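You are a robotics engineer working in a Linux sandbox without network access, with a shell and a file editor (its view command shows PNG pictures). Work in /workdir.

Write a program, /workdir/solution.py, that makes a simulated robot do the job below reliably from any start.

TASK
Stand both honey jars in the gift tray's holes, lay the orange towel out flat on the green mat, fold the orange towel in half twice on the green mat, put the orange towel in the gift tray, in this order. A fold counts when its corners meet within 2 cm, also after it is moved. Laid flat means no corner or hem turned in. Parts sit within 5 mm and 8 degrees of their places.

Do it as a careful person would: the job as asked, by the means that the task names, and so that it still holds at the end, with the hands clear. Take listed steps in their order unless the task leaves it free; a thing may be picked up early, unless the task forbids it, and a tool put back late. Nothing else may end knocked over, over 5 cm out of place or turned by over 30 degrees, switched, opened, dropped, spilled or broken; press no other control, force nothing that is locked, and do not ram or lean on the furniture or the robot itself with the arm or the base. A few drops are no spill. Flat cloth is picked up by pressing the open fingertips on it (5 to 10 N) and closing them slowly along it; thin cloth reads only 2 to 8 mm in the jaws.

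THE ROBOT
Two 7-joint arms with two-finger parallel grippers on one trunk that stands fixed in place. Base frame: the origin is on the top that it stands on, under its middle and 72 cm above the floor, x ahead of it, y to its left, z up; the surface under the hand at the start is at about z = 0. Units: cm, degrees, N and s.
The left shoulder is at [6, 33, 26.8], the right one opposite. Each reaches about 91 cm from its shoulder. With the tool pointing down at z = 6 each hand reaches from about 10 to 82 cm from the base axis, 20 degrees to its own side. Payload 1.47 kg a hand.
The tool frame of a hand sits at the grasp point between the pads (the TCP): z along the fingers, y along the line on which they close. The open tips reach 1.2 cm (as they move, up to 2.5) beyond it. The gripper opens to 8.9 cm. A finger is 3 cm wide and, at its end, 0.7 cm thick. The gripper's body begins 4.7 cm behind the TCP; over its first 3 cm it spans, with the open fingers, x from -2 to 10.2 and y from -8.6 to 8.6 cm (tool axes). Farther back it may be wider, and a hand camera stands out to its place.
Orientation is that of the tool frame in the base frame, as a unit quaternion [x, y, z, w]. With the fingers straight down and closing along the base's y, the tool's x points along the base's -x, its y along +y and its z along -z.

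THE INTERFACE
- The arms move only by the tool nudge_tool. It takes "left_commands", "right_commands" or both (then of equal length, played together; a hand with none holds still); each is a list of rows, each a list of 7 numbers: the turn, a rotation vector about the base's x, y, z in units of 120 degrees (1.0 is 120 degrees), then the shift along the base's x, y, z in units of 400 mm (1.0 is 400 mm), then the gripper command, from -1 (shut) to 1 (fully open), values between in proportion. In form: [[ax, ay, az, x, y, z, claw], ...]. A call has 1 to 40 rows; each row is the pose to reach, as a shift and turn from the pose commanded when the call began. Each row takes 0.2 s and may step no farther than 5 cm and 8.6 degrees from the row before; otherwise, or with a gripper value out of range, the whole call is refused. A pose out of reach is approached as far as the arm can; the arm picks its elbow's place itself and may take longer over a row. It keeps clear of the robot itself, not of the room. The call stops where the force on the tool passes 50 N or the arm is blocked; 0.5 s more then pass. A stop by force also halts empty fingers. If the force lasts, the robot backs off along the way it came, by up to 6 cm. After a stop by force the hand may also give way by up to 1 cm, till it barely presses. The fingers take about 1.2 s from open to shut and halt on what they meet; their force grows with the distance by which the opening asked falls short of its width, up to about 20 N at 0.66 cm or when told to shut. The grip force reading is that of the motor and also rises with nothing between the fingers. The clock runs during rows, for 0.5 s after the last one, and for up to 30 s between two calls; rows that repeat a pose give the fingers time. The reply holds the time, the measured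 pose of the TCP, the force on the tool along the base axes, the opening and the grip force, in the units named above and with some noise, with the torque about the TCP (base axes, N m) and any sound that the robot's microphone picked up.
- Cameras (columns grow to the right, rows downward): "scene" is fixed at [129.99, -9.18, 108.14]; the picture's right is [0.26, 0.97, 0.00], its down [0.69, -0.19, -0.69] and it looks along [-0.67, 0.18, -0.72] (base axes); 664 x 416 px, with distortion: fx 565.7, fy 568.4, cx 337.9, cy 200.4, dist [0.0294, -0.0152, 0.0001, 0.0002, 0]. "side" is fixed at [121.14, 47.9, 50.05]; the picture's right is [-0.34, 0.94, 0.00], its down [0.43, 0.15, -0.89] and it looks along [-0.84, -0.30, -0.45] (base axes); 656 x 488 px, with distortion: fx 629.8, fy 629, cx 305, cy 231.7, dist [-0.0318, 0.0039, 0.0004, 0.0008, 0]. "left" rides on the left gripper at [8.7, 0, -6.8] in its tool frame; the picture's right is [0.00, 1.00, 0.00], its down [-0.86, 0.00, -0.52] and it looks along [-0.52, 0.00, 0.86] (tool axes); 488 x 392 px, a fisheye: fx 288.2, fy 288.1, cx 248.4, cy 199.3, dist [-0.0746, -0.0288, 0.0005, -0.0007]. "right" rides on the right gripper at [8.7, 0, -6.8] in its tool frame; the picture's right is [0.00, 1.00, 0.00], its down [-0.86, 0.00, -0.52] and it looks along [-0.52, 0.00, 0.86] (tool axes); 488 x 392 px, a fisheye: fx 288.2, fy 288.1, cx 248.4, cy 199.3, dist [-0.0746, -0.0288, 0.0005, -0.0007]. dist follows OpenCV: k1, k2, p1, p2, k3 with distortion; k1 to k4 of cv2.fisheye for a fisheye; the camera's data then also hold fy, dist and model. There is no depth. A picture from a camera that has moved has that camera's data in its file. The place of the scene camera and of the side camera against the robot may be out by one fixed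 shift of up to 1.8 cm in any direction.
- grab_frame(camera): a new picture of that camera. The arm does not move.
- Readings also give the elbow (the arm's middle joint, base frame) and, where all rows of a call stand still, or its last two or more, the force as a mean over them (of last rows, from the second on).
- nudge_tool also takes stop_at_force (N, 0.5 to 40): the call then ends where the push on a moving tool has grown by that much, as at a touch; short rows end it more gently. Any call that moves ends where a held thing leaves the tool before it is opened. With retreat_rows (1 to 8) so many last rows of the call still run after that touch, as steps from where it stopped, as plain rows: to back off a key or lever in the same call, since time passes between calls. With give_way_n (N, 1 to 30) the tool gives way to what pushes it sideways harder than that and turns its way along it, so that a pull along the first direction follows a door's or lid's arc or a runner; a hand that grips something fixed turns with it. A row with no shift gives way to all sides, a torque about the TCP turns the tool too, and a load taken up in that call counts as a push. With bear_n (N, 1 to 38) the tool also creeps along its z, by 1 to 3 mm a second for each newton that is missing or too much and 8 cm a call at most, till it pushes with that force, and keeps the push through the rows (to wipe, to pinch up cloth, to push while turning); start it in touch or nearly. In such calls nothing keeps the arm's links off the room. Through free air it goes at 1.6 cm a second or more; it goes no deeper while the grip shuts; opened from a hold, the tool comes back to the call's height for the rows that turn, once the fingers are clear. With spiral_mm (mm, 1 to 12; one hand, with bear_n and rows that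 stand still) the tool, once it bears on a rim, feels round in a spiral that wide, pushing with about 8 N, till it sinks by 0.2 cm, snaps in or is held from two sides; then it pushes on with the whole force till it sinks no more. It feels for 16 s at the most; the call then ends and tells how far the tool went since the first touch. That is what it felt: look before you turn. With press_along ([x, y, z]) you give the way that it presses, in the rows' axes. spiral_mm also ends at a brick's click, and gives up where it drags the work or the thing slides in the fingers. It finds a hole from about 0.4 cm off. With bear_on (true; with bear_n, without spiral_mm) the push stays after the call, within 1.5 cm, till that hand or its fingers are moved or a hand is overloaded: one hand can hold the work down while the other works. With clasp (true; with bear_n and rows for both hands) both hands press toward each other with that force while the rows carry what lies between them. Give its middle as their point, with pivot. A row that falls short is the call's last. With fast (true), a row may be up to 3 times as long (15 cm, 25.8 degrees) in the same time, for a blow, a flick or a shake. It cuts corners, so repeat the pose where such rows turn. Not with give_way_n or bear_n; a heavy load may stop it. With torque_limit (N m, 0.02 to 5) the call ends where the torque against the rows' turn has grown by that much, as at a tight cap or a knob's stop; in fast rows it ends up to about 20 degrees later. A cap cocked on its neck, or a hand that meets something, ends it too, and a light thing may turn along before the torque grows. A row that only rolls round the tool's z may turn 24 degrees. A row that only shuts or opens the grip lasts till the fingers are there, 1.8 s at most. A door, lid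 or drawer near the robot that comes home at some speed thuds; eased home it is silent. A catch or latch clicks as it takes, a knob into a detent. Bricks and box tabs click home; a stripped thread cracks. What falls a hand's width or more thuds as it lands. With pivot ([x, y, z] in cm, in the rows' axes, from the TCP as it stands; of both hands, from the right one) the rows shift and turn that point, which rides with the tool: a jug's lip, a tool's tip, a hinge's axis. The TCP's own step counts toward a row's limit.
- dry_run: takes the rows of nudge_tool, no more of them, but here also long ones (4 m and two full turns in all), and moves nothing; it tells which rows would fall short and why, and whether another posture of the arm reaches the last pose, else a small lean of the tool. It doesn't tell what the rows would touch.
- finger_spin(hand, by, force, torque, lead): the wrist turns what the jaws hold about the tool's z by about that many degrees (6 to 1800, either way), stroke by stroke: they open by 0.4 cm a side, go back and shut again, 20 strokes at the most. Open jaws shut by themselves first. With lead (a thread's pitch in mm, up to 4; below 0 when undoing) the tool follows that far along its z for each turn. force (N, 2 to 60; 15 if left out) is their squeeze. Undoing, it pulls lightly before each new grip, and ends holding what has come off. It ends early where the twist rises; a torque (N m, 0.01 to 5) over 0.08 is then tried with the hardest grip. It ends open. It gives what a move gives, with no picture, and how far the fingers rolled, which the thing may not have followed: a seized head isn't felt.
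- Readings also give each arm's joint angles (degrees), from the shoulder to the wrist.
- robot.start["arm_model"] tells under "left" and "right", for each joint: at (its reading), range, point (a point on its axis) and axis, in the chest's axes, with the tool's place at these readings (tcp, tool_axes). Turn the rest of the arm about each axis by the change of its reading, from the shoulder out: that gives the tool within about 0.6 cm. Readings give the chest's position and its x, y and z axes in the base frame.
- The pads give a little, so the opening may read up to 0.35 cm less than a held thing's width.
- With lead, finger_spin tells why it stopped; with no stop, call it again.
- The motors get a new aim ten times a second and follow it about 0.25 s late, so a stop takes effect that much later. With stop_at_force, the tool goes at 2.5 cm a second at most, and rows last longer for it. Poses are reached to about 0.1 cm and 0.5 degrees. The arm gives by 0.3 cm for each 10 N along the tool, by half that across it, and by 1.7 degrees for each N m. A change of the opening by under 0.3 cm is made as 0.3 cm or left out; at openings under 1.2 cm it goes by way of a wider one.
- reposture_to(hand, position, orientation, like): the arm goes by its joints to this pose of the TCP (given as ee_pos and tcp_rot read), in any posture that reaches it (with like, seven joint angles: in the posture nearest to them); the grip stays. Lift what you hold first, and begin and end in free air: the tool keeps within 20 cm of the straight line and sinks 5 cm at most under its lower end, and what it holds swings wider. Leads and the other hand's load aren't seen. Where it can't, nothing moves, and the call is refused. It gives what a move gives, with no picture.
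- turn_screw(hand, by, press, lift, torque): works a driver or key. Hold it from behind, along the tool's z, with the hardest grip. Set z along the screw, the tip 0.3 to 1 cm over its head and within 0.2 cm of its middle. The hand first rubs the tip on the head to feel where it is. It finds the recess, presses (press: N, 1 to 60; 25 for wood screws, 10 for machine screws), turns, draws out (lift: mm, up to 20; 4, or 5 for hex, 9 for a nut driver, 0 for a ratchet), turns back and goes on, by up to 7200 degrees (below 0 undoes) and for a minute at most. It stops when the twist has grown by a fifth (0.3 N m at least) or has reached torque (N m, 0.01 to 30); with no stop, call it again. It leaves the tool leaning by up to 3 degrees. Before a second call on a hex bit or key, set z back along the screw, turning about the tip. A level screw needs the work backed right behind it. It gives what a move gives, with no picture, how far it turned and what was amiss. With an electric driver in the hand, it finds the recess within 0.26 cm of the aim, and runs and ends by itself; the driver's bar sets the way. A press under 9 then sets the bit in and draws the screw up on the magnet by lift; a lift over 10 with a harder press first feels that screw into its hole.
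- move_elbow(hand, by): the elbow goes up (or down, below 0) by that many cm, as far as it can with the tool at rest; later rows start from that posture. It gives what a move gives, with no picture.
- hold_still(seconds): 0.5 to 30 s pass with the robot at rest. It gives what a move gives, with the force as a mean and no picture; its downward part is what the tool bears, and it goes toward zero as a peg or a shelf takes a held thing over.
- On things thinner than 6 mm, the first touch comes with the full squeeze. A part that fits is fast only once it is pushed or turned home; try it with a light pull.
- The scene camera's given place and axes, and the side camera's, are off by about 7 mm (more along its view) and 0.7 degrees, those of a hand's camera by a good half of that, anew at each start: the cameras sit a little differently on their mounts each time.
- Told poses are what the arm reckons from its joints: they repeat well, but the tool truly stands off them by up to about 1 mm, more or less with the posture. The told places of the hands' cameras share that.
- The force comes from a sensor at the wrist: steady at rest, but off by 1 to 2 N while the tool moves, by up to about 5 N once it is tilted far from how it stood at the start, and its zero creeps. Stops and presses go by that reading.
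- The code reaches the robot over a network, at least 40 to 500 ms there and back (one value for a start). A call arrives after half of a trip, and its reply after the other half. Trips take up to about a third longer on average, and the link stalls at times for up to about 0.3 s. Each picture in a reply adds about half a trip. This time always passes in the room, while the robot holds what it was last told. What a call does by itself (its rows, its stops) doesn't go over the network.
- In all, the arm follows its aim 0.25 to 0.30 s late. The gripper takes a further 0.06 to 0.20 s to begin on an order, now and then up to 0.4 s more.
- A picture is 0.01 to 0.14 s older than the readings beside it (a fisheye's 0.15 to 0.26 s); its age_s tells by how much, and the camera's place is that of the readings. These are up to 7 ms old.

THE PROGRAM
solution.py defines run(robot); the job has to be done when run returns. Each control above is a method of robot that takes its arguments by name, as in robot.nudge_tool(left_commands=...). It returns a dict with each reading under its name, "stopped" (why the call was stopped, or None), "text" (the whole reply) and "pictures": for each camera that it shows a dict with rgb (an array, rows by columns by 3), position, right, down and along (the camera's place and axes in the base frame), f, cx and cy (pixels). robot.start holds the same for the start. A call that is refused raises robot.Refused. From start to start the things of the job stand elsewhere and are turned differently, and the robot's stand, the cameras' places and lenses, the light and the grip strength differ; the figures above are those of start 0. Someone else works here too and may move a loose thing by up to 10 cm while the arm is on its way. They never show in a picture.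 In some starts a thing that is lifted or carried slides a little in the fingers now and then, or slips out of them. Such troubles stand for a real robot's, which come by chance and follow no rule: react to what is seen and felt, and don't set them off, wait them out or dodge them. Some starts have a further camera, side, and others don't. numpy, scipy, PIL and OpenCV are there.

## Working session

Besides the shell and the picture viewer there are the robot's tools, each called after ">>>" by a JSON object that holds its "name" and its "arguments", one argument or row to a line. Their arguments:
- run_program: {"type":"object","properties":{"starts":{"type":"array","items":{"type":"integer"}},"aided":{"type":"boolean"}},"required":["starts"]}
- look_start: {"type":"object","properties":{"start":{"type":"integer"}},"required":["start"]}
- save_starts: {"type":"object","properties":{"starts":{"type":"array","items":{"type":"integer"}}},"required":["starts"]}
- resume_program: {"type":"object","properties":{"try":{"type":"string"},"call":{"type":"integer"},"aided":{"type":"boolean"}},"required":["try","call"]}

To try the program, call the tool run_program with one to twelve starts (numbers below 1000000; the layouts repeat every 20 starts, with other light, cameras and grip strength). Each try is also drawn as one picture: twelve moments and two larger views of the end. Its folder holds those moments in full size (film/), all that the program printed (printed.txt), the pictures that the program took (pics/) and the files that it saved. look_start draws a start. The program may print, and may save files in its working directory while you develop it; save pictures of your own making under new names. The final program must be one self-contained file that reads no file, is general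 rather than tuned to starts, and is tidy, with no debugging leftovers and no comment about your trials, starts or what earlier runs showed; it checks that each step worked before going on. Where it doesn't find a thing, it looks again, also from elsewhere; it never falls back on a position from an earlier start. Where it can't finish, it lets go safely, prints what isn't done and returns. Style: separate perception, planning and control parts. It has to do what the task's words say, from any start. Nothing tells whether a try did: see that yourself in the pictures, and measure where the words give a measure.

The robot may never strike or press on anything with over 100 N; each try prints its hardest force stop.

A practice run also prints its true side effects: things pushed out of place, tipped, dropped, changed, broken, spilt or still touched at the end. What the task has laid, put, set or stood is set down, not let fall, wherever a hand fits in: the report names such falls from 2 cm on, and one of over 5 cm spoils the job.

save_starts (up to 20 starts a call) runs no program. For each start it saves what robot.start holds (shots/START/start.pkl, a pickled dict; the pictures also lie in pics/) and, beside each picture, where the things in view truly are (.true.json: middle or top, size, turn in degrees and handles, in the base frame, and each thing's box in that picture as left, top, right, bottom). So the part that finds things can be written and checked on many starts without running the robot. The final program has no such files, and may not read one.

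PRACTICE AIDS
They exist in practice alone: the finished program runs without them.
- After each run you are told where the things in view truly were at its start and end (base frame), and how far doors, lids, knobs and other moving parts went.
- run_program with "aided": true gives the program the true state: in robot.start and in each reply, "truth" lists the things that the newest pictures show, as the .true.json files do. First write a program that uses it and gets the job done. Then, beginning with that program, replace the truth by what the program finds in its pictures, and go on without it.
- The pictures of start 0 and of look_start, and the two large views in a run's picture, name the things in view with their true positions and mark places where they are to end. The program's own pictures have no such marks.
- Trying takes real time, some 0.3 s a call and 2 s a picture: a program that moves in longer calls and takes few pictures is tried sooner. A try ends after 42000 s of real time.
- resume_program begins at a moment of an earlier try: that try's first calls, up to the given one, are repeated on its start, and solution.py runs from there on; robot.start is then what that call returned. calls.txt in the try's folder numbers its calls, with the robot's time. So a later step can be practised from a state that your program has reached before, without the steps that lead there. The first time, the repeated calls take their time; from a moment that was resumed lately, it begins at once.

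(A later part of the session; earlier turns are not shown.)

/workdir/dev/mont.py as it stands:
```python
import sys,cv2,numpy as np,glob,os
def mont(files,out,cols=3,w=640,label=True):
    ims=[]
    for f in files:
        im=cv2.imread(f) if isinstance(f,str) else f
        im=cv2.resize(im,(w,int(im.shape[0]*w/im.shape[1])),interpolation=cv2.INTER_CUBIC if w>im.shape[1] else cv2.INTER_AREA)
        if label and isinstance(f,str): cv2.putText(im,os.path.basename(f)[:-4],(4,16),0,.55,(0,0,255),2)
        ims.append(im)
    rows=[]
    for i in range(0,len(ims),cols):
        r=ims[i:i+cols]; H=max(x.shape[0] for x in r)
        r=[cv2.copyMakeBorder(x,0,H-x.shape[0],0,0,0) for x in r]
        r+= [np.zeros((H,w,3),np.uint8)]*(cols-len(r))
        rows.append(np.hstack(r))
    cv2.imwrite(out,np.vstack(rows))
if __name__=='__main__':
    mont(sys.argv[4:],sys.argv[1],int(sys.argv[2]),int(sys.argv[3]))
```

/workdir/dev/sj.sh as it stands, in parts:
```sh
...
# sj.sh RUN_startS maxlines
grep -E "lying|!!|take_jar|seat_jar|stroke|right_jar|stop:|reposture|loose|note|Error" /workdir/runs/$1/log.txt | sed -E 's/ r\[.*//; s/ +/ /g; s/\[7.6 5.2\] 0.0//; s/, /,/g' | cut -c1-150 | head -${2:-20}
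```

>>> {"name": "run_program", "arguments": {
  "starts": [60,61,62,63,64,67,69,71,73,76],
  "aided": true
}}

```text
start 60: the program ran to its end; ended at 543 s after 224 calls; force stops 0; side effects: none; picture: runs/073_start60/film.png
truly, at the start (base frame, cm): little honey jar middle [42.1, 20.3, 3.8], turned 66.0 degrees; little honey jar middle [42.7, 30.6, 3.8], turned 115.0 degrees; orange towel middle [49.5, -22.0, 2.1], its own corners [[38.7, -31.2, 0.6], [40.3, -22.8, 0.1], [61.4, -16.7, 0.7], [45.3, -26.1, 5.6]], 20% lying open; green mat top [40.0, 10.5, 0.0], turned 90.0 degrees; gift tray top [47.4, 48.0, 0.5], turned 90.0 degrees; gift tray middle [44.0, 48.0, 1.8], turned 90.0 degrees
truly, at the end (base frame, cm): little honey jar middle [29.8, 40.8, 4.3], turned 104.0 degrees; little honey jar middle [29.9, 54.9, 4.3], turned -153.0 degrees; orange towel middle [38.3, 3.4, 1.4], its own corners [[44.3, 9.5, 2.7], [32.6, 0.6, 0.3], [37.6, 2.3, 0.1], [54.8, -1.7, 3.1]], 25% lying open; green mat top [40.0, 10.5, 0.0], turned 90.0 degrees; gift tray top [47.5, 48.0, 0.5], turned 90.0 degrees; gift tray middle [44.0, 48.0, 1.8], turned 90.0 degrees
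Not done, because dev limit: lay the towel flat, fold it twice and put it in the tray

start 61: the program ran to its end; ended at 564 s after 211 calls; force stops 0; side effects: none; picture: runs/073_start61/film.png
truly, at the start (base frame, cm): little honey jar middle [32.7, 19.0, 3.8], turned 65.0 degrees; little honey jar middle [39.1, 28.3, 3.8], turned 114.0 degrees; orange towel middle [44.5, -22.0, 2.1], its own corners [[33.7, -31.2, 0.6], [35.2, -22.8, 0.1], [56.4, -16.7, 0.7], [40.2, -26.2, 5.6]], 20% lying open; green mat top [35.0, 10.5, 0.0], turned 90.0 degrees; gift tray top [42.5, 48.0, 0.5], turned 90.0 degrees; gift tray middle [39.0, 48.0, 1.8], turned 90.0 degrees
truly, at the end (base frame, cm): little honey jar middle [24.9, 41.1, 4.3], turned 115.0 degrees; little honey jar middle [24.9, 55.0, 4.3], turned 157.0 degrees; orange towel middle [36.4, 5.1, 1.4], its own corners [[34.3, 21.2, 0.1], [29.6, -1.7, 0.1], [27.6, 3.7, 0.1], [30.2, 6.6, 0.1]], 25% lying open; green mat top [35.0, 10.5, 0.0], turned 90.0 degrees; gift tray top [42.5, 48.0, 0.5], turned 90.0 degrees; gift tray middle [39.0, 48.0, 1.8], turned 90.0 degrees
Not done, because dev limit: lay the towel flat, fold it twice and put it in the tray

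start 62: the program ran to its end; ended at 484 s after 187 calls; force stops 0; side effects: none; picture: runs/073_start62/film.png
truly, at the start (base frame, cm): little honey jar middle [45.1, 14.2, 3.8], turned 58.0 degrees; little honey jar middle [41.0, 26.5, 3.8], turned 93.0 degrees; orange towel middle [49.5, -27.0, 2.1], its own corners [[38.7, -36.2, 0.6], [40.2, -27.8, 0.1], [61.4, -21.7, 0.7], [45.2, -31.2, 5.6]], 20% lying open; green mat top [40.0, 5.5, 0.0], turned 90.0 degrees; gift tray top [47.5, 43.0, 0.5], turned 90.0 degrees; gift tray middle [44.0, 43.0, 1.8], turned 90.0 degrees
truly, at the end (base frame, cm): little honey jar middle [30.0, 36.0, 4.3], turned 91.0 degrees; little honey jar middle [29.9, 50.0, 4.3], turned 138.0 degrees; orange towel middle [32.5, -0.2, 1.3], its own corners [[27.9, -20.0, 0.9], [37.9, -15.8, 0.1], [40.3, 15.7, 0.2], [32.0, 13.7, 0.1]], 30% lying open; green mat top [40.0, 5.5, 0.0], turned 90.0 degrees; gift tray top [47.5, 43.0, 0.5], turned 90.0 degrees; gift tray middle [44.0, 43.0, 1.8], turned 90.0 degrees
Not done, because dev limit: lay the towel flat, fold it twice and put it in the tray

start 63: the program ran to its end; ended at 574 s after 228 calls; force stops 0; side effects: none; picture: runs/073_start63/film.png
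truly, at the start (base frame, cm): little honey jar middle [41.7, 14.4, 3.8], turned 93.0 degrees; little honey jar middle [40.9, 25.3, 3.8], turned 125.0 degrees; orange towel middle [49.5, -27.0, 2.1], its own corners [[38.7, -36.2, 0.6], [40.2, -27.8, 0.1], [61.4, -21.7, 0.7], [45.2, -31.2, 5.6]], 20% lying open; green mat top [40.0, 5.5, 0.0], turned 90.0 degrees; gift tray top [47.5, 43.0, 0.5], turned 90.0 degrees; gift tray middle [44.0, 43.0, 1.8], turned 90.0 degrees
truly, at the end (base frame, cm): little honey jar middle [29.4, 35.5, 4.3], turned 127.0 degrees; little honey jar middle [29.9, 49.3, 4.3], turned -159.0 degrees; orange towel middle [54.1, 0.6, 1.0], its own corners [[42.8, -0.2, 1.5], [45.1, -5.7, 4.2], [65.6, 1.6, -9.1], [50.6, 18.7, 0.1]], 35% lying open; green mat top [40.0, 5.5, 0.0], turned 90.0 degrees; gift tray top [47.4, 42.3, 0.5], turned 89.0 degrees; gift tray middle [44.0, 42.4, 1.8], turned 89.0 degrees
Not done, because dev limit: lay the towel flat, fold it twice and put it in the tray

start 64: the program ran to its end; ended at 507 s after 185 calls; force stops 0; side effects: none; picture: runs/073_start64/film.png
truly, at the start (base frame, cm): little honey jar middle [43.5, 16.2, 3.8], turned 70.0 degrees; little honey jar middle [38.8, 24.8, 3.8], turned 79.0 degrees; orange towel middle [49.5, -27.0, 2.1], its own corners [[38.7, -36.2, 0.6], [40.2, -27.8, 0.1], [61.4, -21.7, 0.7], [45.2, -31.2, 5.6]], 20% lying open; green mat top [40.0, 5.5, 0.0], turned 90.0 degrees; gift tray top [47.5, 43.0, 0.5], turned 90.0 degrees; gift tray middle [44.0, 43.0, 1.8], turned 90.0 degrees
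truly, at the end (base frame, cm): little honey jar middle [29.8, 36.0, 4.3], turned 104.0 degrees; little honey jar middle [29.7, 49.9, 4.3], turned 128.0 degrees; orange towel middle [60.5, -4.9, -3.5], its own corners [[65.8, -5.8, -22.6], [66.1, -13.5, -11.5], [42.2, -7.0, 0.1], [66.0, -5.8, 2.4]], 20% lying open; green mat top [40.0, 5.5, 0.0], turned 90.0 degrees; gift tray top [47.5, 43.0, 0.5], turned 90.0 degrees; gift tray middle [44.0, 43.0, 1.8], turned 90.0 degrees
Not done, because dev limit: lay the towel flat, fold it twice and put it in the tray

start 67: the program ran to its end; ended at 461 s after 163 calls; force stops 0; side effects: none; picture: runs/073_start67/film.png
truly, at the start (base frame, cm): little honey jar middle [20.7, 20.6, 3.8], turned 114.0 degrees; little honey jar middle [23.7, 31.7, 3.8], turned 69.0 degrees; orange towel middle [29.5, -17.0, 2.1], its own corners [[18.7, -26.2, 0.6], [20.3, -17.8, 0.1], [41.4, -11.7, 0.7], [25.2, -21.2, 5.6]], 20% lying open; green mat top [20.0, 15.5, 0.0], turned 90.0 degrees; gift tray top [27.5, 53.0, 0.5], turned 90.0 degrees; gift tray middle [24.0, 53.0, 1.8], turned 90.0 degrees
truly, at the end (base frame, cm): little honey jar middle [9.8, 59.9, 4.3], turned -124.0 degrees; little honey jar middle [9.7, 46.0, 4.3], turned 134.0 degrees; orange towel middle [26.0, 11.6, 0.8], its own corners [[22.9, -11.2, 0.1], [23.2, 13.0, 0.1], [22.5, 35.5, 0.2], [38.2, 22.4, 0.1]], 41% lying open; green mat top [20.0, 15.5, 0.0], turned 90.0 degrees; gift tray top [27.5, 53.0, 0.5], turned 90.0 degrees; gift tray middle [24.0, 53.0, 1.8], turned 90.0 degrees
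Not done, because dev limit: lay the towel flat, fold it twice and put it in the tray

start 69: the program ran to its end; ended at 509 s after 213 calls; force stops 0; side effects: none; picture: runs/073_start69/film.png
truly, at the start (base frame, cm): little honey jar middle [31.9, 21.9, 3.8], turned 71.0 degrees; little honey jar middle [35.3, 31.6, 3.8], turned 54.0 degrees; orange towel middle [39.5, -17.0, 2.1], its own corners [[28.7, -26.2, 0.6], [30.3, -17.8, 0.1], [51.4, -11.7, 0.7], [35.2, -21.2, 5.6]], 20% lying open; green mat top [30.0, 15.5, 0.0], turned 90.0 degrees; gift tray top [37.5, 53.0, 0.5], turned 90.0 degrees; gift tray middle [34.0, 53.0, 1.8], turned 90.0 degrees
truly, at the end (base frame, cm): little honey jar middle [19.8, 60.0, 4.3], turned 158.0 degrees; little honey jar middle [19.8, 46.0, 4.3], turned 8.0 degrees; orange towel middle [36.1, 17.7, 1.1], its own corners [[28.1, 29.3, 0.5], [32.1, 9.8, 0.1], [34.9, 30.4, 0.1], [28.8, 30.9, 0.1]], 31% lying open; green mat top [30.0, 15.5, 0.0], turned 90.0 degrees; gift tray top [37.5, 53.0, 0.5], turned 90.0 degrees; gift tray middle [34.0, 53.0, 1.8], turned 90.0 degrees
Not done, because dev limit: lay the towel flat, fold it twice and put it in the tray

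start 71: the program ran to its end; ended at 582 s after 264 calls; force stops 0; side effects: none; picture: runs/073_start71/film.png
truly, at the start (base frame, cm): little honey jar middle [34.2, 24.0, 3.8], turned 64.0 degrees; little honey jar middle [38.9, 32.5, 3.8], turned 115.0 degrees; orange towel middle [44.5, -17.0, 2.1], its own corners [[33.7, -26.2, 0.6], [35.3, -17.8, 0.1], [56.4, -11.7, 0.7], [40.2, -21.2, 5.6]], 20% lying open; green mat top [35.0, 15.5, 0.0], turned 90.0 degrees; gift tray top [42.5, 53.0, 0.5], turned 90.0 degrees; gift tray middle [39.0, 53.0, 1.8], turned 90.0 degrees
truly, at the end (base frame, cm): little honey jar middle [24.9, 46.0, 4.3], turned 116.0 degrees; little honey jar middle [25.0, 60.1, 4.3], turned 156.0 degrees; orange towel middle [35.7, 9.1, 1.2], its own corners [[26.7, 10.8, 0.1], [26.7, 2.7, 0.2], [26.4, 5.3, 0.1], [27.0, 10.2, 0.1]], 19% lying open; green mat top [35.0, 15.5, 0.0], turned 90.0 degrees; gift tray top [42.5, 53.0, 0.5], turned 90.0 degrees; gift tray middle [39.0, 53.0, 1.8], turned 90.0 degrees
Not done, because dev limit: lay the towel flat, fold it twice and put it in the tray

start 73: the program ran to its end; ended at 527 s after 204 calls; force stops 0; side effects: none; picture: runs/073_start73/film.png
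truly, at the start (base frame, cm): little honey jar middle [33.6, 19.1, 3.8], turned 96.0 degrees; little honey jar middle [36.2, 29.7, 3.8], turned 122.0 degrees; orange towel middle [44.5, -22.0, 2.1], its own corners [[33.7, -31.2, 0.6], [35.3, -22.8, 0.1], [56.4, -16.7, 0.7], [40.3, -26.1, 5.6]], 20% lying open; green mat top [35.0, 10.5, 0.0], turned 90.0 degrees; gift tray top [42.4, 48.0, 0.5], turned 90.0 degrees; gift tray middle [39.0, 48.0, 1.8], turned 90.0 degrees
truly, at the end (base frame, cm): little honey jar middle [24.8, 40.8, 4.3], turned 145.0 degrees; little honey jar middle [24.9, 54.8, 4.3], turned 148.0 degrees; orange towel middle [36.2, 6.5, 1.5], its own corners [[33.9, 21.9, 0.1], [28.5, 0.8, 0.1], [29.4, 4.3, 0.1], [30.1, 6.8, 0.1]], 25% lying open; green mat top [35.0, 10.5, 0.0], turned 90.0 degrees; gift tray top [42.5, 48.0, 0.5], turned 90.0 degrees; gift tray middle [39.0, 48.0, 1.8], turned 90.0 degrees
Not done, because dev limit: lay the towel flat, fold it twice and put it in the tray

start 76: the program ran to its end; ended at 597 s after 253 calls; force stops 0; side effects: none; picture: runs/073_start76/film.png
truly, at the start (base frame, cm): little honey jar middle [20.8, 20.2, 3.8], turned 124.0 degrees; little honey jar middle [23.8, 37.1, 3.8], turned 96.0 degrees; orange towel middle [29.5, -17.0, 2.1], its own corners [[18.7, -26.2, 0.6], [20.3, -17.8, 0.1], [41.4, -11.7, 0.7], [25.2, -21.2, 5.6]], 20% lying open; green mat top [20.0, 15.5, 0.0], turned 90.0 degrees; gift tray top [27.5, 53.0, 0.5], turned 90.0 degrees; gift tray middle [24.0, 53.0, 1.8], turned 90.0 degrees
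truly, at the end (base frame, cm): little honey jar middle [9.8, 59.9, 4.3], turned -113.0 degrees; little honey jar middle [9.8, 46.1, 4.3], turned 156.0 degrees; orange towel middle [27.9, 16.9, 0.5], its own corners [[40.6, -5.3, 0.2], [15.1, -3.4, 0.1], [14.8, 37.7, 0.1], [44.2, 36.1, 1.2]], 83% lying open; green mat top [20.0, 15.5, 0.0], turned 90.0 degrees; gift tray top [27.5, 53.0, 0.5], turned 90.0 degrees; gift tray middle [24.0, 53.0, 1.8], turned 90.0 degrees
Not done, because dev limit: lay the towel flat, fold it twice and put it in the tray
```

```bash
cd /workdir && python3 dev/s.py 073
```

```text
60: w59 t1 !!gather:the fingers are empty@147 t1 w26 tr t0 w36 S46 t0 w26/23 S36 [31.5x42.3 f1.3 o0.89@255] [31.4x42.9 f1.5 o1.00@279] iron iron [31.1x43.2 f1.2 o0.98@309] iron [31.1x43.2 f1.3 o0.97@327] !!spread:does not lie flat@327 keep 
    t0 w23 t2 w26 S42 t5 w26/26 S36 [8.8x20.9 f2.2 o0.27@446] !!spread:did not open out@446 keep 
    t6 w96 tr t2 w33 !!stretch:the fingers are empty@521 Rr END@542 22.5 z0
61: w92 t0 !!gather:the fingers are empty@169 t0 w16 tr t0 w33 S47 t0 w16/29 S35 [22.5x43.0 f0.9 o0.86@290] [31.8x43.5 f0.5 o0.99@317] Rr iron [31.8x43.5 f0.6 o0.99@347] SPREAD w23/23 Rl Rr [21.8x32.3 f0.3 F1=1.0,0.9@400] w44/40 <13.2,12.5> <13.5,13.1> Rl [16.3x22.4 f0.6 F2=2.4@449] [22.3x16.4 f0.4 F2=2.4@475] !!scoop:the fingers are empty@491 [22.4x16.3 f0.6 F2=2.4@499] scoop20 [21.9x15.5 f3.2 F2=4.8@527] w52 !!pack:apart in the tray@542 END@563 23.4 z0
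62: w128 t0 !!gather:the fingers are empty@156 t1 w20 tr t1 w32 !!stretch:the fingers are empty@215 Rl keep 
    t3 w20 tr t0 w36 tr t1 w121 S43 t0 w36/23 S30 !!take_long_hem:hold a long hem@374 keep 
    t0 w20 S43 t2 w36/23 S30 !!take_long_hem:hold a long hem@462 Rl END@484 37.8 z0
63: stop(from two sides)@70 w85 t0 w18 tr t1 w33 !!stretch:the fingers are empty@208 keep 
    t5 w30 tr t5 w18 S42 t1 w33/33 S27 !!take_long_hem:hold a long hem@316 keep 
    t4 w37 S43 t0 w18/30 S31 [20.3x37.4 f1.7 o0.73@409] [31.6x37.6 f1.6 o0.86@432] !!spread:does not lie flat@432 Rl keep 
    t2 w22 t0 w37 S41 t0 w18/37 S36 [24.1x30.2 f1.5 o0.48@548] !!spread:did not open out@548 stop(stop: fell short)@553 Rl Rr END@574 25.5 z-9
64: !!move_jar:thing left the tool@101 RIGHT_JAR w68 t1 w20 tr t3 w40 S36 keep t0 !!gather:the fingers are empty@316 t0 w20 tr t1 w20 !!stretch:the fingers are empty@381 keep 
    t0 w33 S47 t5 w53/33 S39 [39.6x14.1 f10.4 o0.09@479] !!spread:did not open out@479 stop(stop: fell short)@485 Rr END@506 32.8 z-23
67: w115 t0 w21 tr !!take_long_hem:thing left the tool@195 keep 
    t2 w23 t2 !!gather:the fingers are empty@277 t0 !!gather:the fingers are empty@298 t0 !!gather:the fingers are empty@318 keep 
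    t4 w37 t0 !!gather:the fingers are empty@410 t0 !!gather:the fingers are empty@431 t0 !!gather:the fingers are empty@452 END@460 46.7 z0
69: !!take_jar:not in the fingers@62 RIGHT_JAR w72 t0 w22 tr t2 w36 S48 t0 w25/29 S40 [31.5x42.8 f0.4 o0.91@295] [31.6x43.2 f0.7 o0.99@316] Rr iron [31.5x43.2 f0.4 o0.99@341] SPREAD w29/25 Rl Rr [21.4x32.1 f0.4 F1=1.2,1.0@391] w40/43 <12.7,12.6> <12.6,12.7> Rl [16.0x21.9 f0.6 F2=2.5@432] [22.1x16.2 f0.5 F2=2.5@455] scoop22 [21.5x15.9 f2.5 F2=3.9@478] w115 !!pack:apart in the tray@491 END@508 21.4 z0
71: w127 stop(stop: fell short)@132 stop(stop: fell short)@133 stop(stop: fell short)@138 stop(stop: fell short)@139 stop(stop: fell short)@145 stop(stop: fell short)@146 stop(stop: fell short)@147 stop(stop: fell short)@161 stop(stop: fell short)@162 stop(stop: fell short)@168 stop(stop: fell short)@169 stop(stop: fell short)@174 stop(stop: fell short)@175 stop(stop: fell short)@176 stop(stop: fell short)@190 stop(stop: fell short)@191 stop(stop: fell short)@197 stop(stop: fell short)@198 stop(stop: fell short)@203 stop(stop: fell short)@204 stop(stop: fell short)@205 !!trail:fell short@205 Rr keep 
    t2 w19 t0 w25 S51 t0 w19/31 S38 [22.7x42.4 f0.8 o0.82@329] [31.6x43.2 f0.5 o0.99@352] iron [31.5x43.2 f0.4 o1.00@370] SPREAD w25/28 Rl Rr [21.5x32.0 f0.4 F1=1.1,0.8@418] w47/121 <14.1,12.7> <13.3,13.> UNEVEN@438 [21.6x31.9 f0.2 F1=0.9,1.0@462] w43/43 <13.1,12.7> <12.8,12.4> Rl [16.3x22.1 f0.5 F2=3.0@503] [22.3x16.3 f0.8 F2=2.8@527] scoop28 [22.0x14.8 f1.4 F2=3.9@550] w78 !!pack:apart in the tray@563 END@582 8.1 z0
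73: w56 t1 !!gather:the fingers are empty@158 t1 w32 tr t0 w32 S46 t1 w32/36 S35 [20.8x42.4 f1.4 o0.83@273] [31.4x43.0 f1.1 o0.99@298] Rr iron iron [31.2x42.8 f0.7 o0.99@337] SPREAD w28/28 Rl Rr [21.4x31.8 f0.4 F1=0.9,1.1@396] w28/44 <13.1,12.5> <13.,12.2> Rl [16.1x21.8 f1.1 F2=2.3@444] [21.5x16.1 f1.2 F2=2.7@468] scoop24 [20.9x14.7 f1.1 F2=3.2@493] w52 !!pack:apart in the tray@507 END@526 21.8 z0
76: w63 t0 w18 tr t0 !!gather:the fingers are empty@192 t0 w18 S47 t0 w18/30 S36 [31.5x41.6 f2.6 o0.74@266] [31.2x42.7 f3.4 o0.96@288] iron iron [31.5x43.0 f3.3 o0.96@318] iron [31.5x42.9 f3.2 o0.96@336] !!spread:does not lie flat@336 keep 
    t0 w22 t0 w33 S49 t2 !!gather:the fingers are empty@431 t1 w22/22 S36 [31.5x42.6 f0.9 o0.75@475] [31.5x42.9 f0.7 o0.99@495] iron iron [31.3x43.2 f0.7 o0.99@524] iron [31.5x43.2 f0.7 o0.99@543] SPREAD !!gather:the fingers are empty@568 UNEVEN@568 [26.1x42.4 f1.8 o0.83@590] !!smooth_middle:is out of shape@590 Rr END@596 50.1 z0
```

```bash
cd /workdir && for s in 61 69 71 73; do echo == $s; grep -E " (fold|lift_middle|scoop|spread) " runs/073_start$s/log.txt | sed -E 's/ d\[.*//' | cut -c1-230; done; grep -h -E "fold|let_go" runs/042_start1/log.txt | tail -3 | cut -c1-260
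```

```text
== 61
 347.0  spread R([40.1  9.7] 2.2 [31.8 43.4] -1.5) l[33.0,9.7,37.5] w8.88 r[31.0,-51.2,28.0] w8.84 C[[54.9,31.9,0.1],[23.7,30.0,0.1],[25.3,-12.0,0.8],[56.1,-10.6,0.1]] o0.99 top0.9
 369.0   lift_middle True l[25.6,9.1,7.6] w0.23 r[54.6,10.4,7.7] w0.23 C[[55.0,28.9,0.1],[24.0,27.1,0.1],[25.7,-9.3,0.9],[56.2,-7.7,0.1]] o0.85 top6.7
 400.7  fold R([43.7  2. ] -0.5 [21.7 32.3] 0.1) l[38.2,1.9,29.2] w8.88 r[31.0,-51.1,28.0] w8.88 C[[54.0,-14.1,1.0],[53.8,17.1,0.4],[54.1,18.0,0.1],[54.1,-13.2,0.9]] o0.51 top1.2
 418.1   lift_middle True l[34.6,1.8,7.6] w0.44 r[53.5,2.0,7.8] w0.40 C[[54.5,-10.3,1.1],[54.4,12.7,0.4],[54.5,14.0,0.1],[54.5,-9.9,1.0]] o0.40 top7.0
 449.0  fold R([45.9 -0. ] -1.3 [16.3 22.4] 0.6) l[40.9,-0.0,19.2] w8.84 r[31.0,-51.2,28.0] w8.88 C[[53.2,-10.4,0.1],[51.6,-11.1,0.9],[53.4,-10.5,1.1],[53.7,-10.2,0.2]] o0.26 top2.0
 491.9   !! scoop the fingers are empty l[39.4,19.6,4.0] w0.00 r[31.0,-51.1,28.0] w8.88 C[[30.0,6.0,0.1],[29.2,7.6,0.9],[29.8,5.9,1.2],[30.3,5.6,0.2]] o0.26 top2.1
 515.4   scoop  l[39.4,18.6,4.1] w0.20 r[31.0,-51.2,28.0] w8.88 C[[29.9,5.3,0.1],[29.5,7.4,1.1],[29.7,5.2,1.2],[30.2,4.9,0.2]] o0.25 top2.6
== 69
 341.1  spread R([34.7 14.7] 2.0 [31.5 43.2] -1.3) l[27.6,14.9,37.3] w8.89 r[31.0,-51.2,27.9] w8.89 C[[49.6,36.3,0.4],[18.7,35.5,0.1],[19.5,-7.3,0.8],[50.5,-5.9,0.1]] o0.99 top0.8
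 364.9   lift_middle True l[20.4,14.2,7.6] w0.29 r[49.1,15.3,7.6] w0.25 C[[49.6,33.5,0.3],[18.9,32.6,0.1],[19.6,-4.0,0.9],[50.4,-3.1,0.1]] o0.85 top6.6
 391.6  fold R([38.7  7.3] 0.1 [21.5 32.1] -0.3) l[33.2,7.2,28.9] w8.89 r[31.0,-51.2,28.0] w8.89 C[[48.8,-8.6,0.8],[49.2,22.3,0.5],[49.2,23.5,0.4],[49.4,-7.9,0.3]] o0.51 top1.0
 406.2   lift_middle True l[29.6,7.2,7.6] w0.40 r[48.2,7.6,7.8] w0.43 C[[49.0,-4.6,1.1],[49.7,18.1,0.4],[49.5,19.7,0.4],[49.6,-4.3,0.4]] o0.40 top7.0
 432.6  fold R([40.9  2.1] -0.8 [16. 22.] 0.0) l[36.0,2.2,18.8] w8.89 r[31.0,-51.2,28.0] w8.89 C[[48.4,-7.9,0.1],[46.6,-9.4,0.8],[48.8,-8.6,1.1],[48.8,-8.3,0.4]] o0.27 top2.1
 468.0   scoop  l[35.0,24.6,4.3] w0.22 r[31.0,-51.1,28.0] w8.89 C[[26.4,11.2,0.1],[25.0,13.1,1.0],[25.8,10.6,1.2],[26.0,10.7,0.4]] o0.26 top3.0
== 71
 370.6  spread R([39.3 14.7] 1.3 [31.5 43.2] -1.2) l[32.3,14.9,37.4] w8.87 r[31.0,-51.1,28.0] w8.87 C[[55.0,36.5,0.1],[23.8,35.5,0.1],[23.8,-7.3,0.1],[55.1,-6.5,0.1]] o1.00 top1.0
 391.0   lift_middle True l[25.1,14.2,7.8] w0.25 r[53.7,15.1,7.7] w0.28 C[[54.7,33.9,0.1],[23.7,32.4,0.1],[24.3,-4.4,0.1],[55.4,-3.1,0.1]] o0.86 top6.7
 418.7  fold R([43.6  7.2] 0.3 [21.5 32. ] 0.1) l[38.1,7.1,28.9] w8.87 r[31.0,-51.2,28.0] w8.87 C[[54.2,-9.1,0.4],[54.0,22.2,0.4],[54.4,23.2,0.5],[54.1,-8.3,0.2]] o0.51 top1.0
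 438.4   lift_middle False l[34.5,7.0,7.7] w0.47 r[53.2,7.4,7.8] w1.21 C[[54.7,-5.6,0.3],[54.3,18.6,0.4],[54.4,19.8,0.5],[54.3,-5.0,0.2]] o0.40 top6.9
 477.4   lift_middle True l[34.2,6.0,7.8] w0.43 r[53.2,6.9,7.7] w0.43 C[[55.0,-5.5,0.6],[54.5,17.2,0.2],[54.4,18.6,0.6],[55.0,-4.9,0.3]] o0.39 top6.9
 503.8  fold R([45.9  2.2] 1.3 [16.3 22.1] -1.1) l[40.9,2.2,19.0] w8.87 r[31.0,-51.1,28.0] w8.83 C[[53.5,-8.5,0.1],[51.2,-9.4,0.4],[54.0,-8.4,0.9],[53.8,-8.2,0.4]] o0.27 top2.2
 539.9   scoop  l[40.6,24.7,4.3] w0.28 r[31.1,-51.2,28.0] w8.83 C[[31.1,11.8,0.1],[30.1,14.0,0.4],[31.2,11.4,0.9],[31.4,11.5,0.4]] o0.25 top3.7
== 73
 337.5  spread R([39.3 10.1] 1.9 [31.2 42.8] -1.0) l[32.3,10.0,37.5] w8.88 r[31.0,-51.0,28.0] w8.88 C[[54.6,31.7,0.1],[23.4,30.8,0.1],[24.3,-11.6,0.4],[54.6,-10.5,0.1]] o0.99 top1.0
 367.1   lift_middle True l[25.2,9.6,7.7] w0.28 r[53.7,10.8,7.8] w0.28 C[[54.5,29.1,0.1],[23.7,28.0,0.1],[24.5,-8.7,0.3],[55.2,-7.4,0.1]] o0.85 top6.7
 396.7  fold R([43.9  2. ] 0.1 [21.4 31.8] 0.0) l[38.3,2.1,28.6] w8.88 r[31.0,-51.2,28.0] w8.88 C[[53.9,-14.0,1.1],[54.2,17.1,0.9],[54.5,17.9,1.0],[54.0,-12.9,1.3]] o0.51 top1.5
 417.6   lift_middle True l[34.9,1.7,7.7] w0.28 r[53.5,2.1,7.8] w0.44 C[[55.0,-10.0,1.4],[55.2,12.4,0.7],[55.3,13.6,1.1],[54.8,-9.6,1.3]] o0.39 top7.1
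 444.9  fold R([46.1 -0.7] -1.9 [16.1 21.7] 0.1) l[40.9,-0.0,18.8] w8.88 r[31.0,-51.2,28.0] w8.84 C[[53.3,-10.6,0.1],[51.6,-11.5,1.3],[53.5,-10.9,2.2],[53.4,-11.2,0.1]] o0.26 top2.7
 483.1   scoop  l[40.6,19.2,4.2] w0.24 r[31.0,-51.1,28.0] w8.84 C[[31.9,6.0,0.1],[31.0,8.2,1.2],[31.7,5.9,2.2],[31.4,5.8,0.1]] o0.24 top4.0
 310.6  let_go  l[37.5,12.1,9.5] w3.00 r[37.5,-7.0,9.4] w2.95 C[[53.0,13.4,0.6],[52.5,13.7,0.7],[52.4,13.6,0.1],[52.4,13.5,1.1]] o0.26 top1.3 d[0.6,0.6,1.0,0.8,0.8,0.5]
```

```bash
cd /workdir && cat dev/pv.py | head -40; ls keep/073_start61 | grep jpg | tr '\n' ' '; python3 dev/pv.py 073 4 330 14 61:449 69:432 71:503 73:444 61:527 69:478 71:550 73:493
```

```text
"""pv.py RUN cols w reach start:time[:x:y | :corner] ... : plan views (x right, y down) of the picture taken last before that time; reach 0 = raw"""
exec(open('/workdir/dev/lib.py').read())
ims=[]; reach=float(sys.argv[4])
for a in sys.argv[5:]:
    s,t,*xy=a.split(':'); run=sys.argv[1]
    if '_' in s: run,s=s.split('_')
    d=kept_at(run,s,float(t)); v=d['view']; C=d['C']
    if reach:
        c=np.array(xy,float) if len(xy)==2 else C[int(xy[0]),:2] if xy else v.origin[:2]
        p=Plan(v,c,reach,.3,reach/200); im=show(p)
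        for i,q in enumerate([] if C is None else C): cv2.circle(im,px(p,q[:2]),3,(255,0,0),-1)
    else: im=v.picture['rgb'][:,:,::-1].copy()
    cv2.putText(im,f'{s}:{t}',(4,20),0,.7,(0,0,255),2); ims.append(im)
mont(ims,'/workdir/dev/m.png',int(sys.argv[2]),int(sys.argv[3]))
0046.6.jpg 0051.6.jpg 0055.9.jpg 0060.0.jpg 0081.9.jpg 0085.1.jpg 0089.4.jpg 0094.6.jpg 0116.1.jpg 0120.6.jpg 0157.0.jpg 0177.0.jpg 0207.2.jpg 0210.6.jpg 0241.5.jpg 0250.5.jpg 0290.6.jpg 0317.6.jpg 0347.0.jpg 0400.7.jpg 0418.1.jpg 0449.0.jpg 0455.1.jpg 0475.6.jpg 0499.2.jpg 0527.1.jpg 
```

View /workdir/dev/m.png

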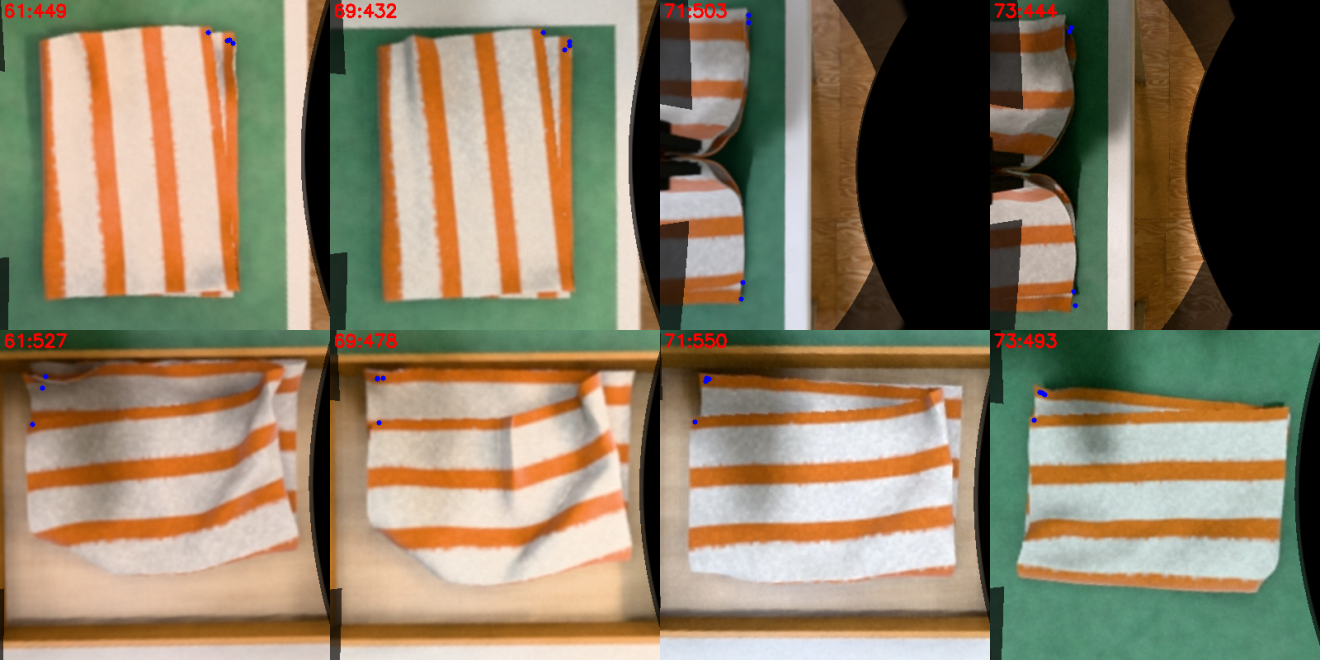

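```bash
cd /workdir && cat > /tmp/a.py <<'EOF'
import glob,json,numpy as np
for f in sorted(glob.glob('runs/0[3-7]*_start*/data.jsonl')):
    last=None
    for l in open(f):
        r=json.loads(l)
        if not r.get('C'): continue
        c=np.array(r['C'])[:,:2]
        if r['open']>.975:
            u=(c[0]-c[1]+c[3]-c[2])/2; v=(c[0]-c[3]+c[1]-c[2])/2
            last=(f[5:16],int(r['t']),'face',int(np.sign(u[0]*v[1]-u[1]*v[0])),'shear %.1f'%np.degrees(np.arcsin(u@v/np.linalg.norm(u)/np.linalg.norm(v))), 'seen',r['R'][5] if isinstance(r.get('R'),list) and len(r['R'])>5 else '')
        elif last:
            if r['tag'] in('rect','fold') and .47<r['open']<.56 and np.linalg.norm(c[0]-c[3])<4:
                u=(c[0]-c[1]); u/=np.linalg.norm(u); print(*last,'F1 shift %.1f %.1f'%((c[0]-c[3])@u,(c[1]-c[2])@u)); last=None
            elif r['t']>last[1]+70: print(*last); last=None
    if last: print(*last)
EOF
python3 /tmp/a.py; for s in 61 69 71 73; do grep -A8 " scoop  l" runs/073_start$s/log.txt | grep let_go | cut -c1-200; done; python3 - <<'EOF'
import json
for s in (61,69,71,73):
    R=[json.loads(l) for l in open(f'/workdir/runs/073_start{s}/data.jsonl')]
    r=[r for r in R if r['tag']=='carry'][-1]; print(s,r['t'],r['tips']['left'],r['w']['left'],r['C'])
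EOF
```

```text
033_start0/ 498 face 1 shear 1.2 seen  F1 shift -0.5 -0.8
033_start1/ 244 face -1 shear 0.7 seen  F1 shift 0.4 -0.0
033_start14 270 face 1 shear 2.9 seen 
033_start29 351 face 1 shear 1.9 seen  F1 shift 1.6 1.1
033_start29 753 face -1 shear -2.2 seen 
033_start3/ 263 face 1 shear 1.8 seen  F1 shift 1.5 0.9
033_start3/ 769 face 1 shear 8.7 seen 
033_start31 604 face -1 shear 3.4 seen 
033_start7/ 396 face 1 shear 0.7 seen 
033_start7/ 583 face -1 shear 0.6 seen 
068_start47 559 face -1 shear 2.6 seen 0.41
068_start47 700 face -1 shear -0.6 seen -1.06
068_start48 486 face 1 shear 0.0 seen 0.02
068_start49 574 face 1 shear 0.4 seen -0.71
068_start51 334 face -1 shear -0.7 seen -0.4
068_start51 592 face -1 shear 0.2 seen 0.04
069_start40 290 face 1 shear 1.4 seen -1.18 F1 shift 0.0 -0.2
069_start50 526 face -1 shear -0.5 seen 0.03 F1 shift -0.4 -0.7
069_start54 319 face 1 shear 5.3 seen 
069_start54 592 face -1 shear 1.0 seen 0.15
073_start60 358 face 1 shear 8.1 seen 
073_start61 347 face 1 shear 1.1 seen -1.45 F1 shift 0.9 0.9
073_start69 341 face 1 shear 0.9 seen -1.27 F1 shift 0.7 1.2
073_start71 370 face 1 shear 1.6 seen -1.25 F1 shift 0.8 1.0
073_start73 337 face 1 shear 1.3 seen -1.02 F1 shift 1.1 0.8
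073_start76 543 face -1 shear 1.3 seen 0.44
 524.4   let_go  l[42.2,54.4,10.4] w3.00 r[31.0,-51.2,28.0] w8.88 C[[31.8,37.7,2.0],[30.7,41.8,0.8],[31.5,38.7,3.7],[31.8,37.7,3.1]] o0.26 top3.8 d[4.4,4.3,1.2,1.1,2.0,4.8]
 556.4   let_go  l[36.1,4.6,9.5] w4.00 r[31.0,-51.1,28.0] w8.88 C[[34.3,21.2,0.1],[29.6,-1.7,0.1],[27.6,3.7,0.1],[30.2,6.6,0.1]] o0.25 top5.1 d[23.4,5.8,3.9,15.2,18.7,8.3]
 559.1   let_go  l[36.1,4.6,15.5] w6.99 r[31.0,-51.1,28.0] w8.88 C[[34.3,21.2,0.1],[29.6,-1.7,0.1],[27.6,3.7,0.1],[30.2,6.6,0.1]] o0.25 top5.1 d[23.4,5.8,3.9,15.2,18.7,8.3]
 475.7   let_go  l[37.5,59.7,10.4] w2.99 r[31.0,-51.1,28.0] w8.89 C[[27.4,42.7,0.7],[27.0,46.5,1.5],[26.9,42.8,2.8],[26.9,42.7,0.8]] o0.27 top3.5 d[3.9,3.9,2.0,0.5,2.2,3.9]
 503.0   let_go  l[35.9,9.6,9.8] w3.96 r[31.0,-51.2,28.0] w8.89 C[[28.1,29.3,0.5],[32.1,9.8,0.1],[34.9,30.4,0.1],[28.8,30.9,0.1]] o0.31 top4.9 d[19.9,20.8,6.1,1.8,6.9,21.4]
 504.9   let_go  l[36.0,9.6,15.9] w7.06 r[31.0,-51.2,28.0] w8.89 C[[28.1,29.3,0.5],[32.1,9.8,0.1],[34.9,30.4,0.1],[28.8,30.9,0.1]] o0.31 top4.9 d[19.9,20.8,6.1,1.8,6.9,21.4]
 547.6   let_go  l[42.4,59.7,10.4] w2.94 r[31.1,-51.2,28.0] w8.83 C[[32.6,43.3,0.6],[31.6,47.0,1.0],[32.5,43.6,2.1],[32.8,43.4,0.8]] o0.27 top3.0 d[3.9,3.7,1.3,0.3,1.5,3.8]
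 576.2   let_go  l[36.0,9.4,9.3] w3.97 r[31.0,-51.1,28.0] w8.83 C[[26.7,10.8,0.1],[26.7,2.7,0.2],[26.4,5.3,0.1],[27.0,10.2,0.1]] o0.19 top4.0 d[8.1,2.6,4.9,0.7,5.5,7.5]
 578.3   let_go  l[36.0,9.4,15.4] w6.97 r[31.0,-51.1,28.0] w8.83 C[[26.7,10.8,0.1],[26.7,2.7,0.2],[26.4,5.3,0.1],[27.0,10.2,0.1]] o0.19 top4.0 d[8.1,2.6,4.9,0.7,5.5,7.5]
 491.2   let_go  l[42.2,54.5,10.3] w3.04 r[31.0,-51.1,28.0] w8.84 C[[33.5,37.7,1.5],[33.0,40.8,1.9],[33.6,38.6,3.3],[33.3,38.1,1.3]] o0.26 top3.5 d[3.2,2.7,2.1,0.5,2.0,2.8]
 520.4   let_go  l[36.1,4.6,9.8] w4.04 r[30.9,-51.2,28.0] w8.84 C[[33.9,21.9,0.1],[28.5,0.8,0.1],[29.4,4.3,0.1],[30.1,6.8,0.1]] o0.25 top5.0 d[21.8,3.6,2.6,15.6,18.2,6.2]
 522.7   let_go  l[36.1,4.5,15.8] w7.04 r[30.9,-51.2,28.0] w8.84 C[[33.9,21.9,0.1],[28.5,0.8,0.1],[29.4,4.3,0.1],[30.1,6.8,0.1]] o0.25 top5.0 d[21.8,3.6,2.6,15.6,18.2,6.2]
61 521.6 [42.2, 53.38, 2.17] 0.2 [[31.8, 37.7, 2.0], [30.7, 41.8, 0.8], [31.5, 38.6, 3.7], [31.8, 37.7, 3.1]]
69 473.8 [37.51, 58.75, 2.15] 0.22 [[27.4, 42.7, 0.7], [27.1, 46.5, 1.5], [27.0, 42.8, 2.8], [26.9, 42.7, 0.8]]
71 545.6 [42.33, 58.74, 2.08] 0.28 [[32.6, 43.3, 0.6], [31.6, 47.0, 1.0], [32.5, 43.6, 2.1], [32.8, 43.4, 0.8]]
73 488.9 [42.19, 53.41, 2.15] 0.24 [[33.5, 37.7, 1.5], [33.0, 40.8, 1.9], [33.6, 38.6, 3.3], [33.3, 38.1, 1.3]]
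```

```bash
cd /workdir && cat dev/y4.py dev/q.py dev/l.sh dev/lib.py; cat dev/y2lib.py | head -60; sed -n '150,200p' runs/073_start69/calls.txt | cut -c1-60 | paste - - - | column -t | cut -c1-220
```

```text
# ---- resume harness: each queue entry is a python snippet
def say(*a): log('>',*a)
def restore(name):
    import glob
    d=pickle.load(open(sorted(glob.glob(f'/workdir/keep/{name}/*.pkl'))[-1],'rb'))
    J.mounts,J.mat,J.tray,J.brink=d['mounts'],Rectangle(**d['mat']),Rectangle(**d['tray']),d['brink']
def _run(robot):
    Q=json.load(open('/workdir/dev/queue.json')); P=Q.pop(0); json.dump(Q,open('/workdir/dev/queue.json','w'))
    J=globals()['J']=Job(robot); H=globals()['H']=J.hands; H.call('hold_still',seconds=.5)
    try: exec(P,globals())
    except Setback as e: say('!!',e)
import sys,json; json.dump(sys.argv[1:],open('/workdir/dev/queue.json','w'))
#!/bin/bash
# l.sh N [pattern]: experiment lines of the last N tries
cd /workdir; for d in $(ls -dtr runs/* | tail -n $1); do grep -E "^ *[0-9.]+ +(>|stop:)|Error" $d/log.txt | grep -E "${2:-.}" | sed -E 's/^ *[0-9.]+ +>? ?//' | cut -c1-220; done
import glob,json,sys,os,time
for f in ('a_head','b_perception','c_planning','d_control'):
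    if os.path.exists(f'/workdir/src/{f}.py'): exec(open(f'/workdir/src/{f}.py').read())
sys.path.insert(0,'/workdir/dev')
from mont import mont
def load(path):
    d=json.load(open(path[:-4]+'.json')); d['rgb']=cv2.imread(path)[:,:,::-1].copy(); return d
def truth(s):
    T=[]
    for f in glob.glob(f'/workdir/shots/{s%20}/pics/*.true.json'): T+=json.load(open(f))['things']
    g=lambda n,k:[np.array(x) for x in {tuple(t[k][:2]) for t in T if n in t['name'] and k in t}]
    return dict(mat=g('mat','top')[0],jars=g('jar','centre'),tray=g('tray','centre')[0],heap=g('towel','centre')[0])
def show(plan): 
    im=np.uint8(np.clip(plan.rgb,0,255))[:,:,::-1].copy(); im[~plan.seen]//=3; return im
def px(plan,xy): return tuple(np.round((np.array(xy)-plan.first)/plan.cell).astype(int).tolist())
np.set_printoptions(precision=2,suppress=True,linewidth=200)

import pickle
def kept(n):
    n=n[:-4] if n[-4:] in('.jpg','.pkl') else n
    d=pickle.load(open(n+'.pkl','rb')); d['cam']['rgb']=cv2.imread(n+'.jpg')[:,:,::-1].copy()
    d['view']=View(d['cam'],d['mounts'][d['hand']]); d['mat']=Rectangle(**d['mat']); d['tray']=d['tray'] and Rectangle(**d['tray'])
    d['C']=next((np.array(t['own_corners']) for t in d['truth'] if 'towel' in t['name']),None); return d
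def kept_at(run,s,t): return kept(max(f for f in glob.glob(f'/workdir/keep/{run}_start{s}/*.jpg') if float(os.path.basename(f)[:-4])<=t+.6))
def ridge(gaps,force=5.,rise=0.,offset=0.,inset=1.3,pics=0,rows=3,shut=0.,yawl=0.,lift=True):
    C0=TC(); y=C0[:,1].mean()+offset; x=C0[:,0].mean()
    H.reach_down({'left':fingertips('left',(x+inset,y),0.,yawl,gaps[0]),'right':fingertips('right',(x+21.7-inset,y),0.,180.,gaps[0])})
    def note(g):
        d=(TC()-C0)[:,1]; F=[H.readings[h+'_wrist_force'][2] for h in HANDS]
        say('g%.1f top %.1f %.1f bot %.1f %.1f w %.2f %.2f F %.0f %.0f'%(g,-d[3],d[2],-d[0],d[1],H.width('left'),H.width('right'),*F))
        if pics: H.snapshot('left')
    for a,b in zip(gaps[:1]+gaps,gaps):
        H.follow({h:[changed(H.aim[h],gap=g) for g in np.linspace(a,b,rows+1)[1:]] for h in HANDS},bear_n=force)
        if pics or b==gaps[-1]: note(b)
    H.follow({h:[changed(raised(H.aim[h],rise),gap=shut)]*2 for h in HANDS})
    H.move({h:[raised(H.aim[h],.3)] for h in HANDS}); note(0)
    if lift:
        H.move({h:[raised(H.aim[h],17.)]*4 for h in HANDS},step=2.5); z=H.tips('left')[2]-TC()[:,2]
        say('hang top %.1f %.1f bot %.1f %.1f w %.2f %.2f'%(z[3],z[2],z[0],z[1],H.width('left'),H.width('right')))
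        if pics: H.snapshot('left')
BR=60.
def comb(way=((2.5,17,45),(2.5,9,45),(-12,9,45),(-21,1,35)),y=2.5,pic=True,extra=0.,gap=3.):
    span=H.span()+extra; mid=(H.tips('left')+H.tips('right'))/2; yaws=[H.aim[h][3] for h in HANDS]
    H.carry(in_turn(*[two(mid[:2]+k*(np.array([BR+way[0][0],y])-mid[:2]),span,way[0][1],tuple(w-90*k for w in yaws),line=-90*k) for k in np.linspace(0,1,6)[1:]]))
    H.carry(in_turn(*[two((BR+x,y),span,h,tuple(w-90 for w in yaws),(r,0)) for x,h,r in way]),step=2.); show('laid')
    H.let_go(HANDS,gap); show('F2')
    if pic: side()
def side(d=(-9,7),h=9.):
    """oblique close view of the open corner"""
    C=TC()[:,:2].mean(0)
    H.picture('left',watching(C+[7.5,11.],15.,90.,-8.),right=parked('right'))
    H.picture('left',watching(C+[7.5,-10.],24.,180.,20.))
TRAY=np.array([42.5,48.])
def side():
    C=TC()[:,:2].mean(0); H.picture('left',watching(C+[-4,-10.],24.,180.,20.),right=parked('right'))
def turnflat():
    C=TC()[:,:2].mean(0); a=np.array([*(C-[7.8,10.9]),180.]); b=np.array([TRAY[0],TRAY[1]-29.,90.])
    st=lambda k,z:{h:fingertips(h,Rectangle((a+k*(b-a))[:2],(a+k*(b-a))[2],0).place(1.,s),z,225.-90*k+0) for h,s in (('left',-7.),('right',7.))}
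    H.reach_down(st(0,0.))
    H.follow(in_turn(dict(H.aim),*[st(k,.3) for k in np.linspace(0,1,10)[1:]]),step=1.,bear_n=3.)
    H.move({h:[raised(H.aim[h],6.)] for h in HANDS}); show('flat')
    H.picture('left',watching(b[:2]+[4,0],24.,180.,20.),right=parked('right'))
def seeded(gaps,up=3.,force=8.,offset=-.3,inset=1.3,pics=1,rows=3,yawl=0.,rgap=5.,back=0.,lift=True,down=None):
    C0=TC(); y=C0[:,1].mean()+offset; x=C0[:,0].mean()
    L=fingertips('left',(x+inset,y),0.,yawl,gaps[0]); R=fingertips('right',(x+21.7-1.3,y),0.,180.,rgap)
    H.reach_down({'left':raised(L,1.5),'right':R})
    def note(g):
        d=(TC()-C0)[:,1]
        say('g%.1f top %.1f %.1f bot %.1f %.1f dx %.1f w %.2f %.2f'%(g,-d[3],d[2],-d[0],d[1],(TC()-C0)[:,0].mean(),H.width('left'),H.width('right')))
        if pics: H.snapshot('left')
    H.follow({'right':[changed(H.aim['right'],gap=g) for g in np.linspace(rgap,1.3,6)]},bear_n=force)
    H.set_gap(['right'],0.); R=H.aim['right']
    H.move({'right':[changed(R,shift=(-back,0,up))]+([] if down is None else [raised(R,down)])},step=1.5)
    H.move({'left':[raised(L,.45)]},step=1.)
    for a,b in zip(gaps[:1]+gaps,gaps):
        H.follow({'left':[changed(H.aim['left'],gap=g) for g in np.linspace(a,b,rows+1)[1:]]},bear_n=force)
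        if pics or b==gaps[-1]: note(b)
    H.set_gap(['left'],0.); note(0)
    if lift:
        H.move({'left':[raised(H.aim['left'],17.)]*4,'right':[raised(R,17.)]*4},step=2.5); z=H.tips('left')[2]-TC()[:,2]
        say('hang top %.1f %.1f bot %.1f %.1f w %.2f %.2f'%(z[3],z[2],z[0],z[1],H.width('left'),H.width('right')))
        if pics: H.snapshot('left')
def stats(cases,by=1.7):
    C0=TC(); y0=C0[:,1].mean()-.35; x=C0[:,0].mean(); ims=[]bash: column: command not found
```

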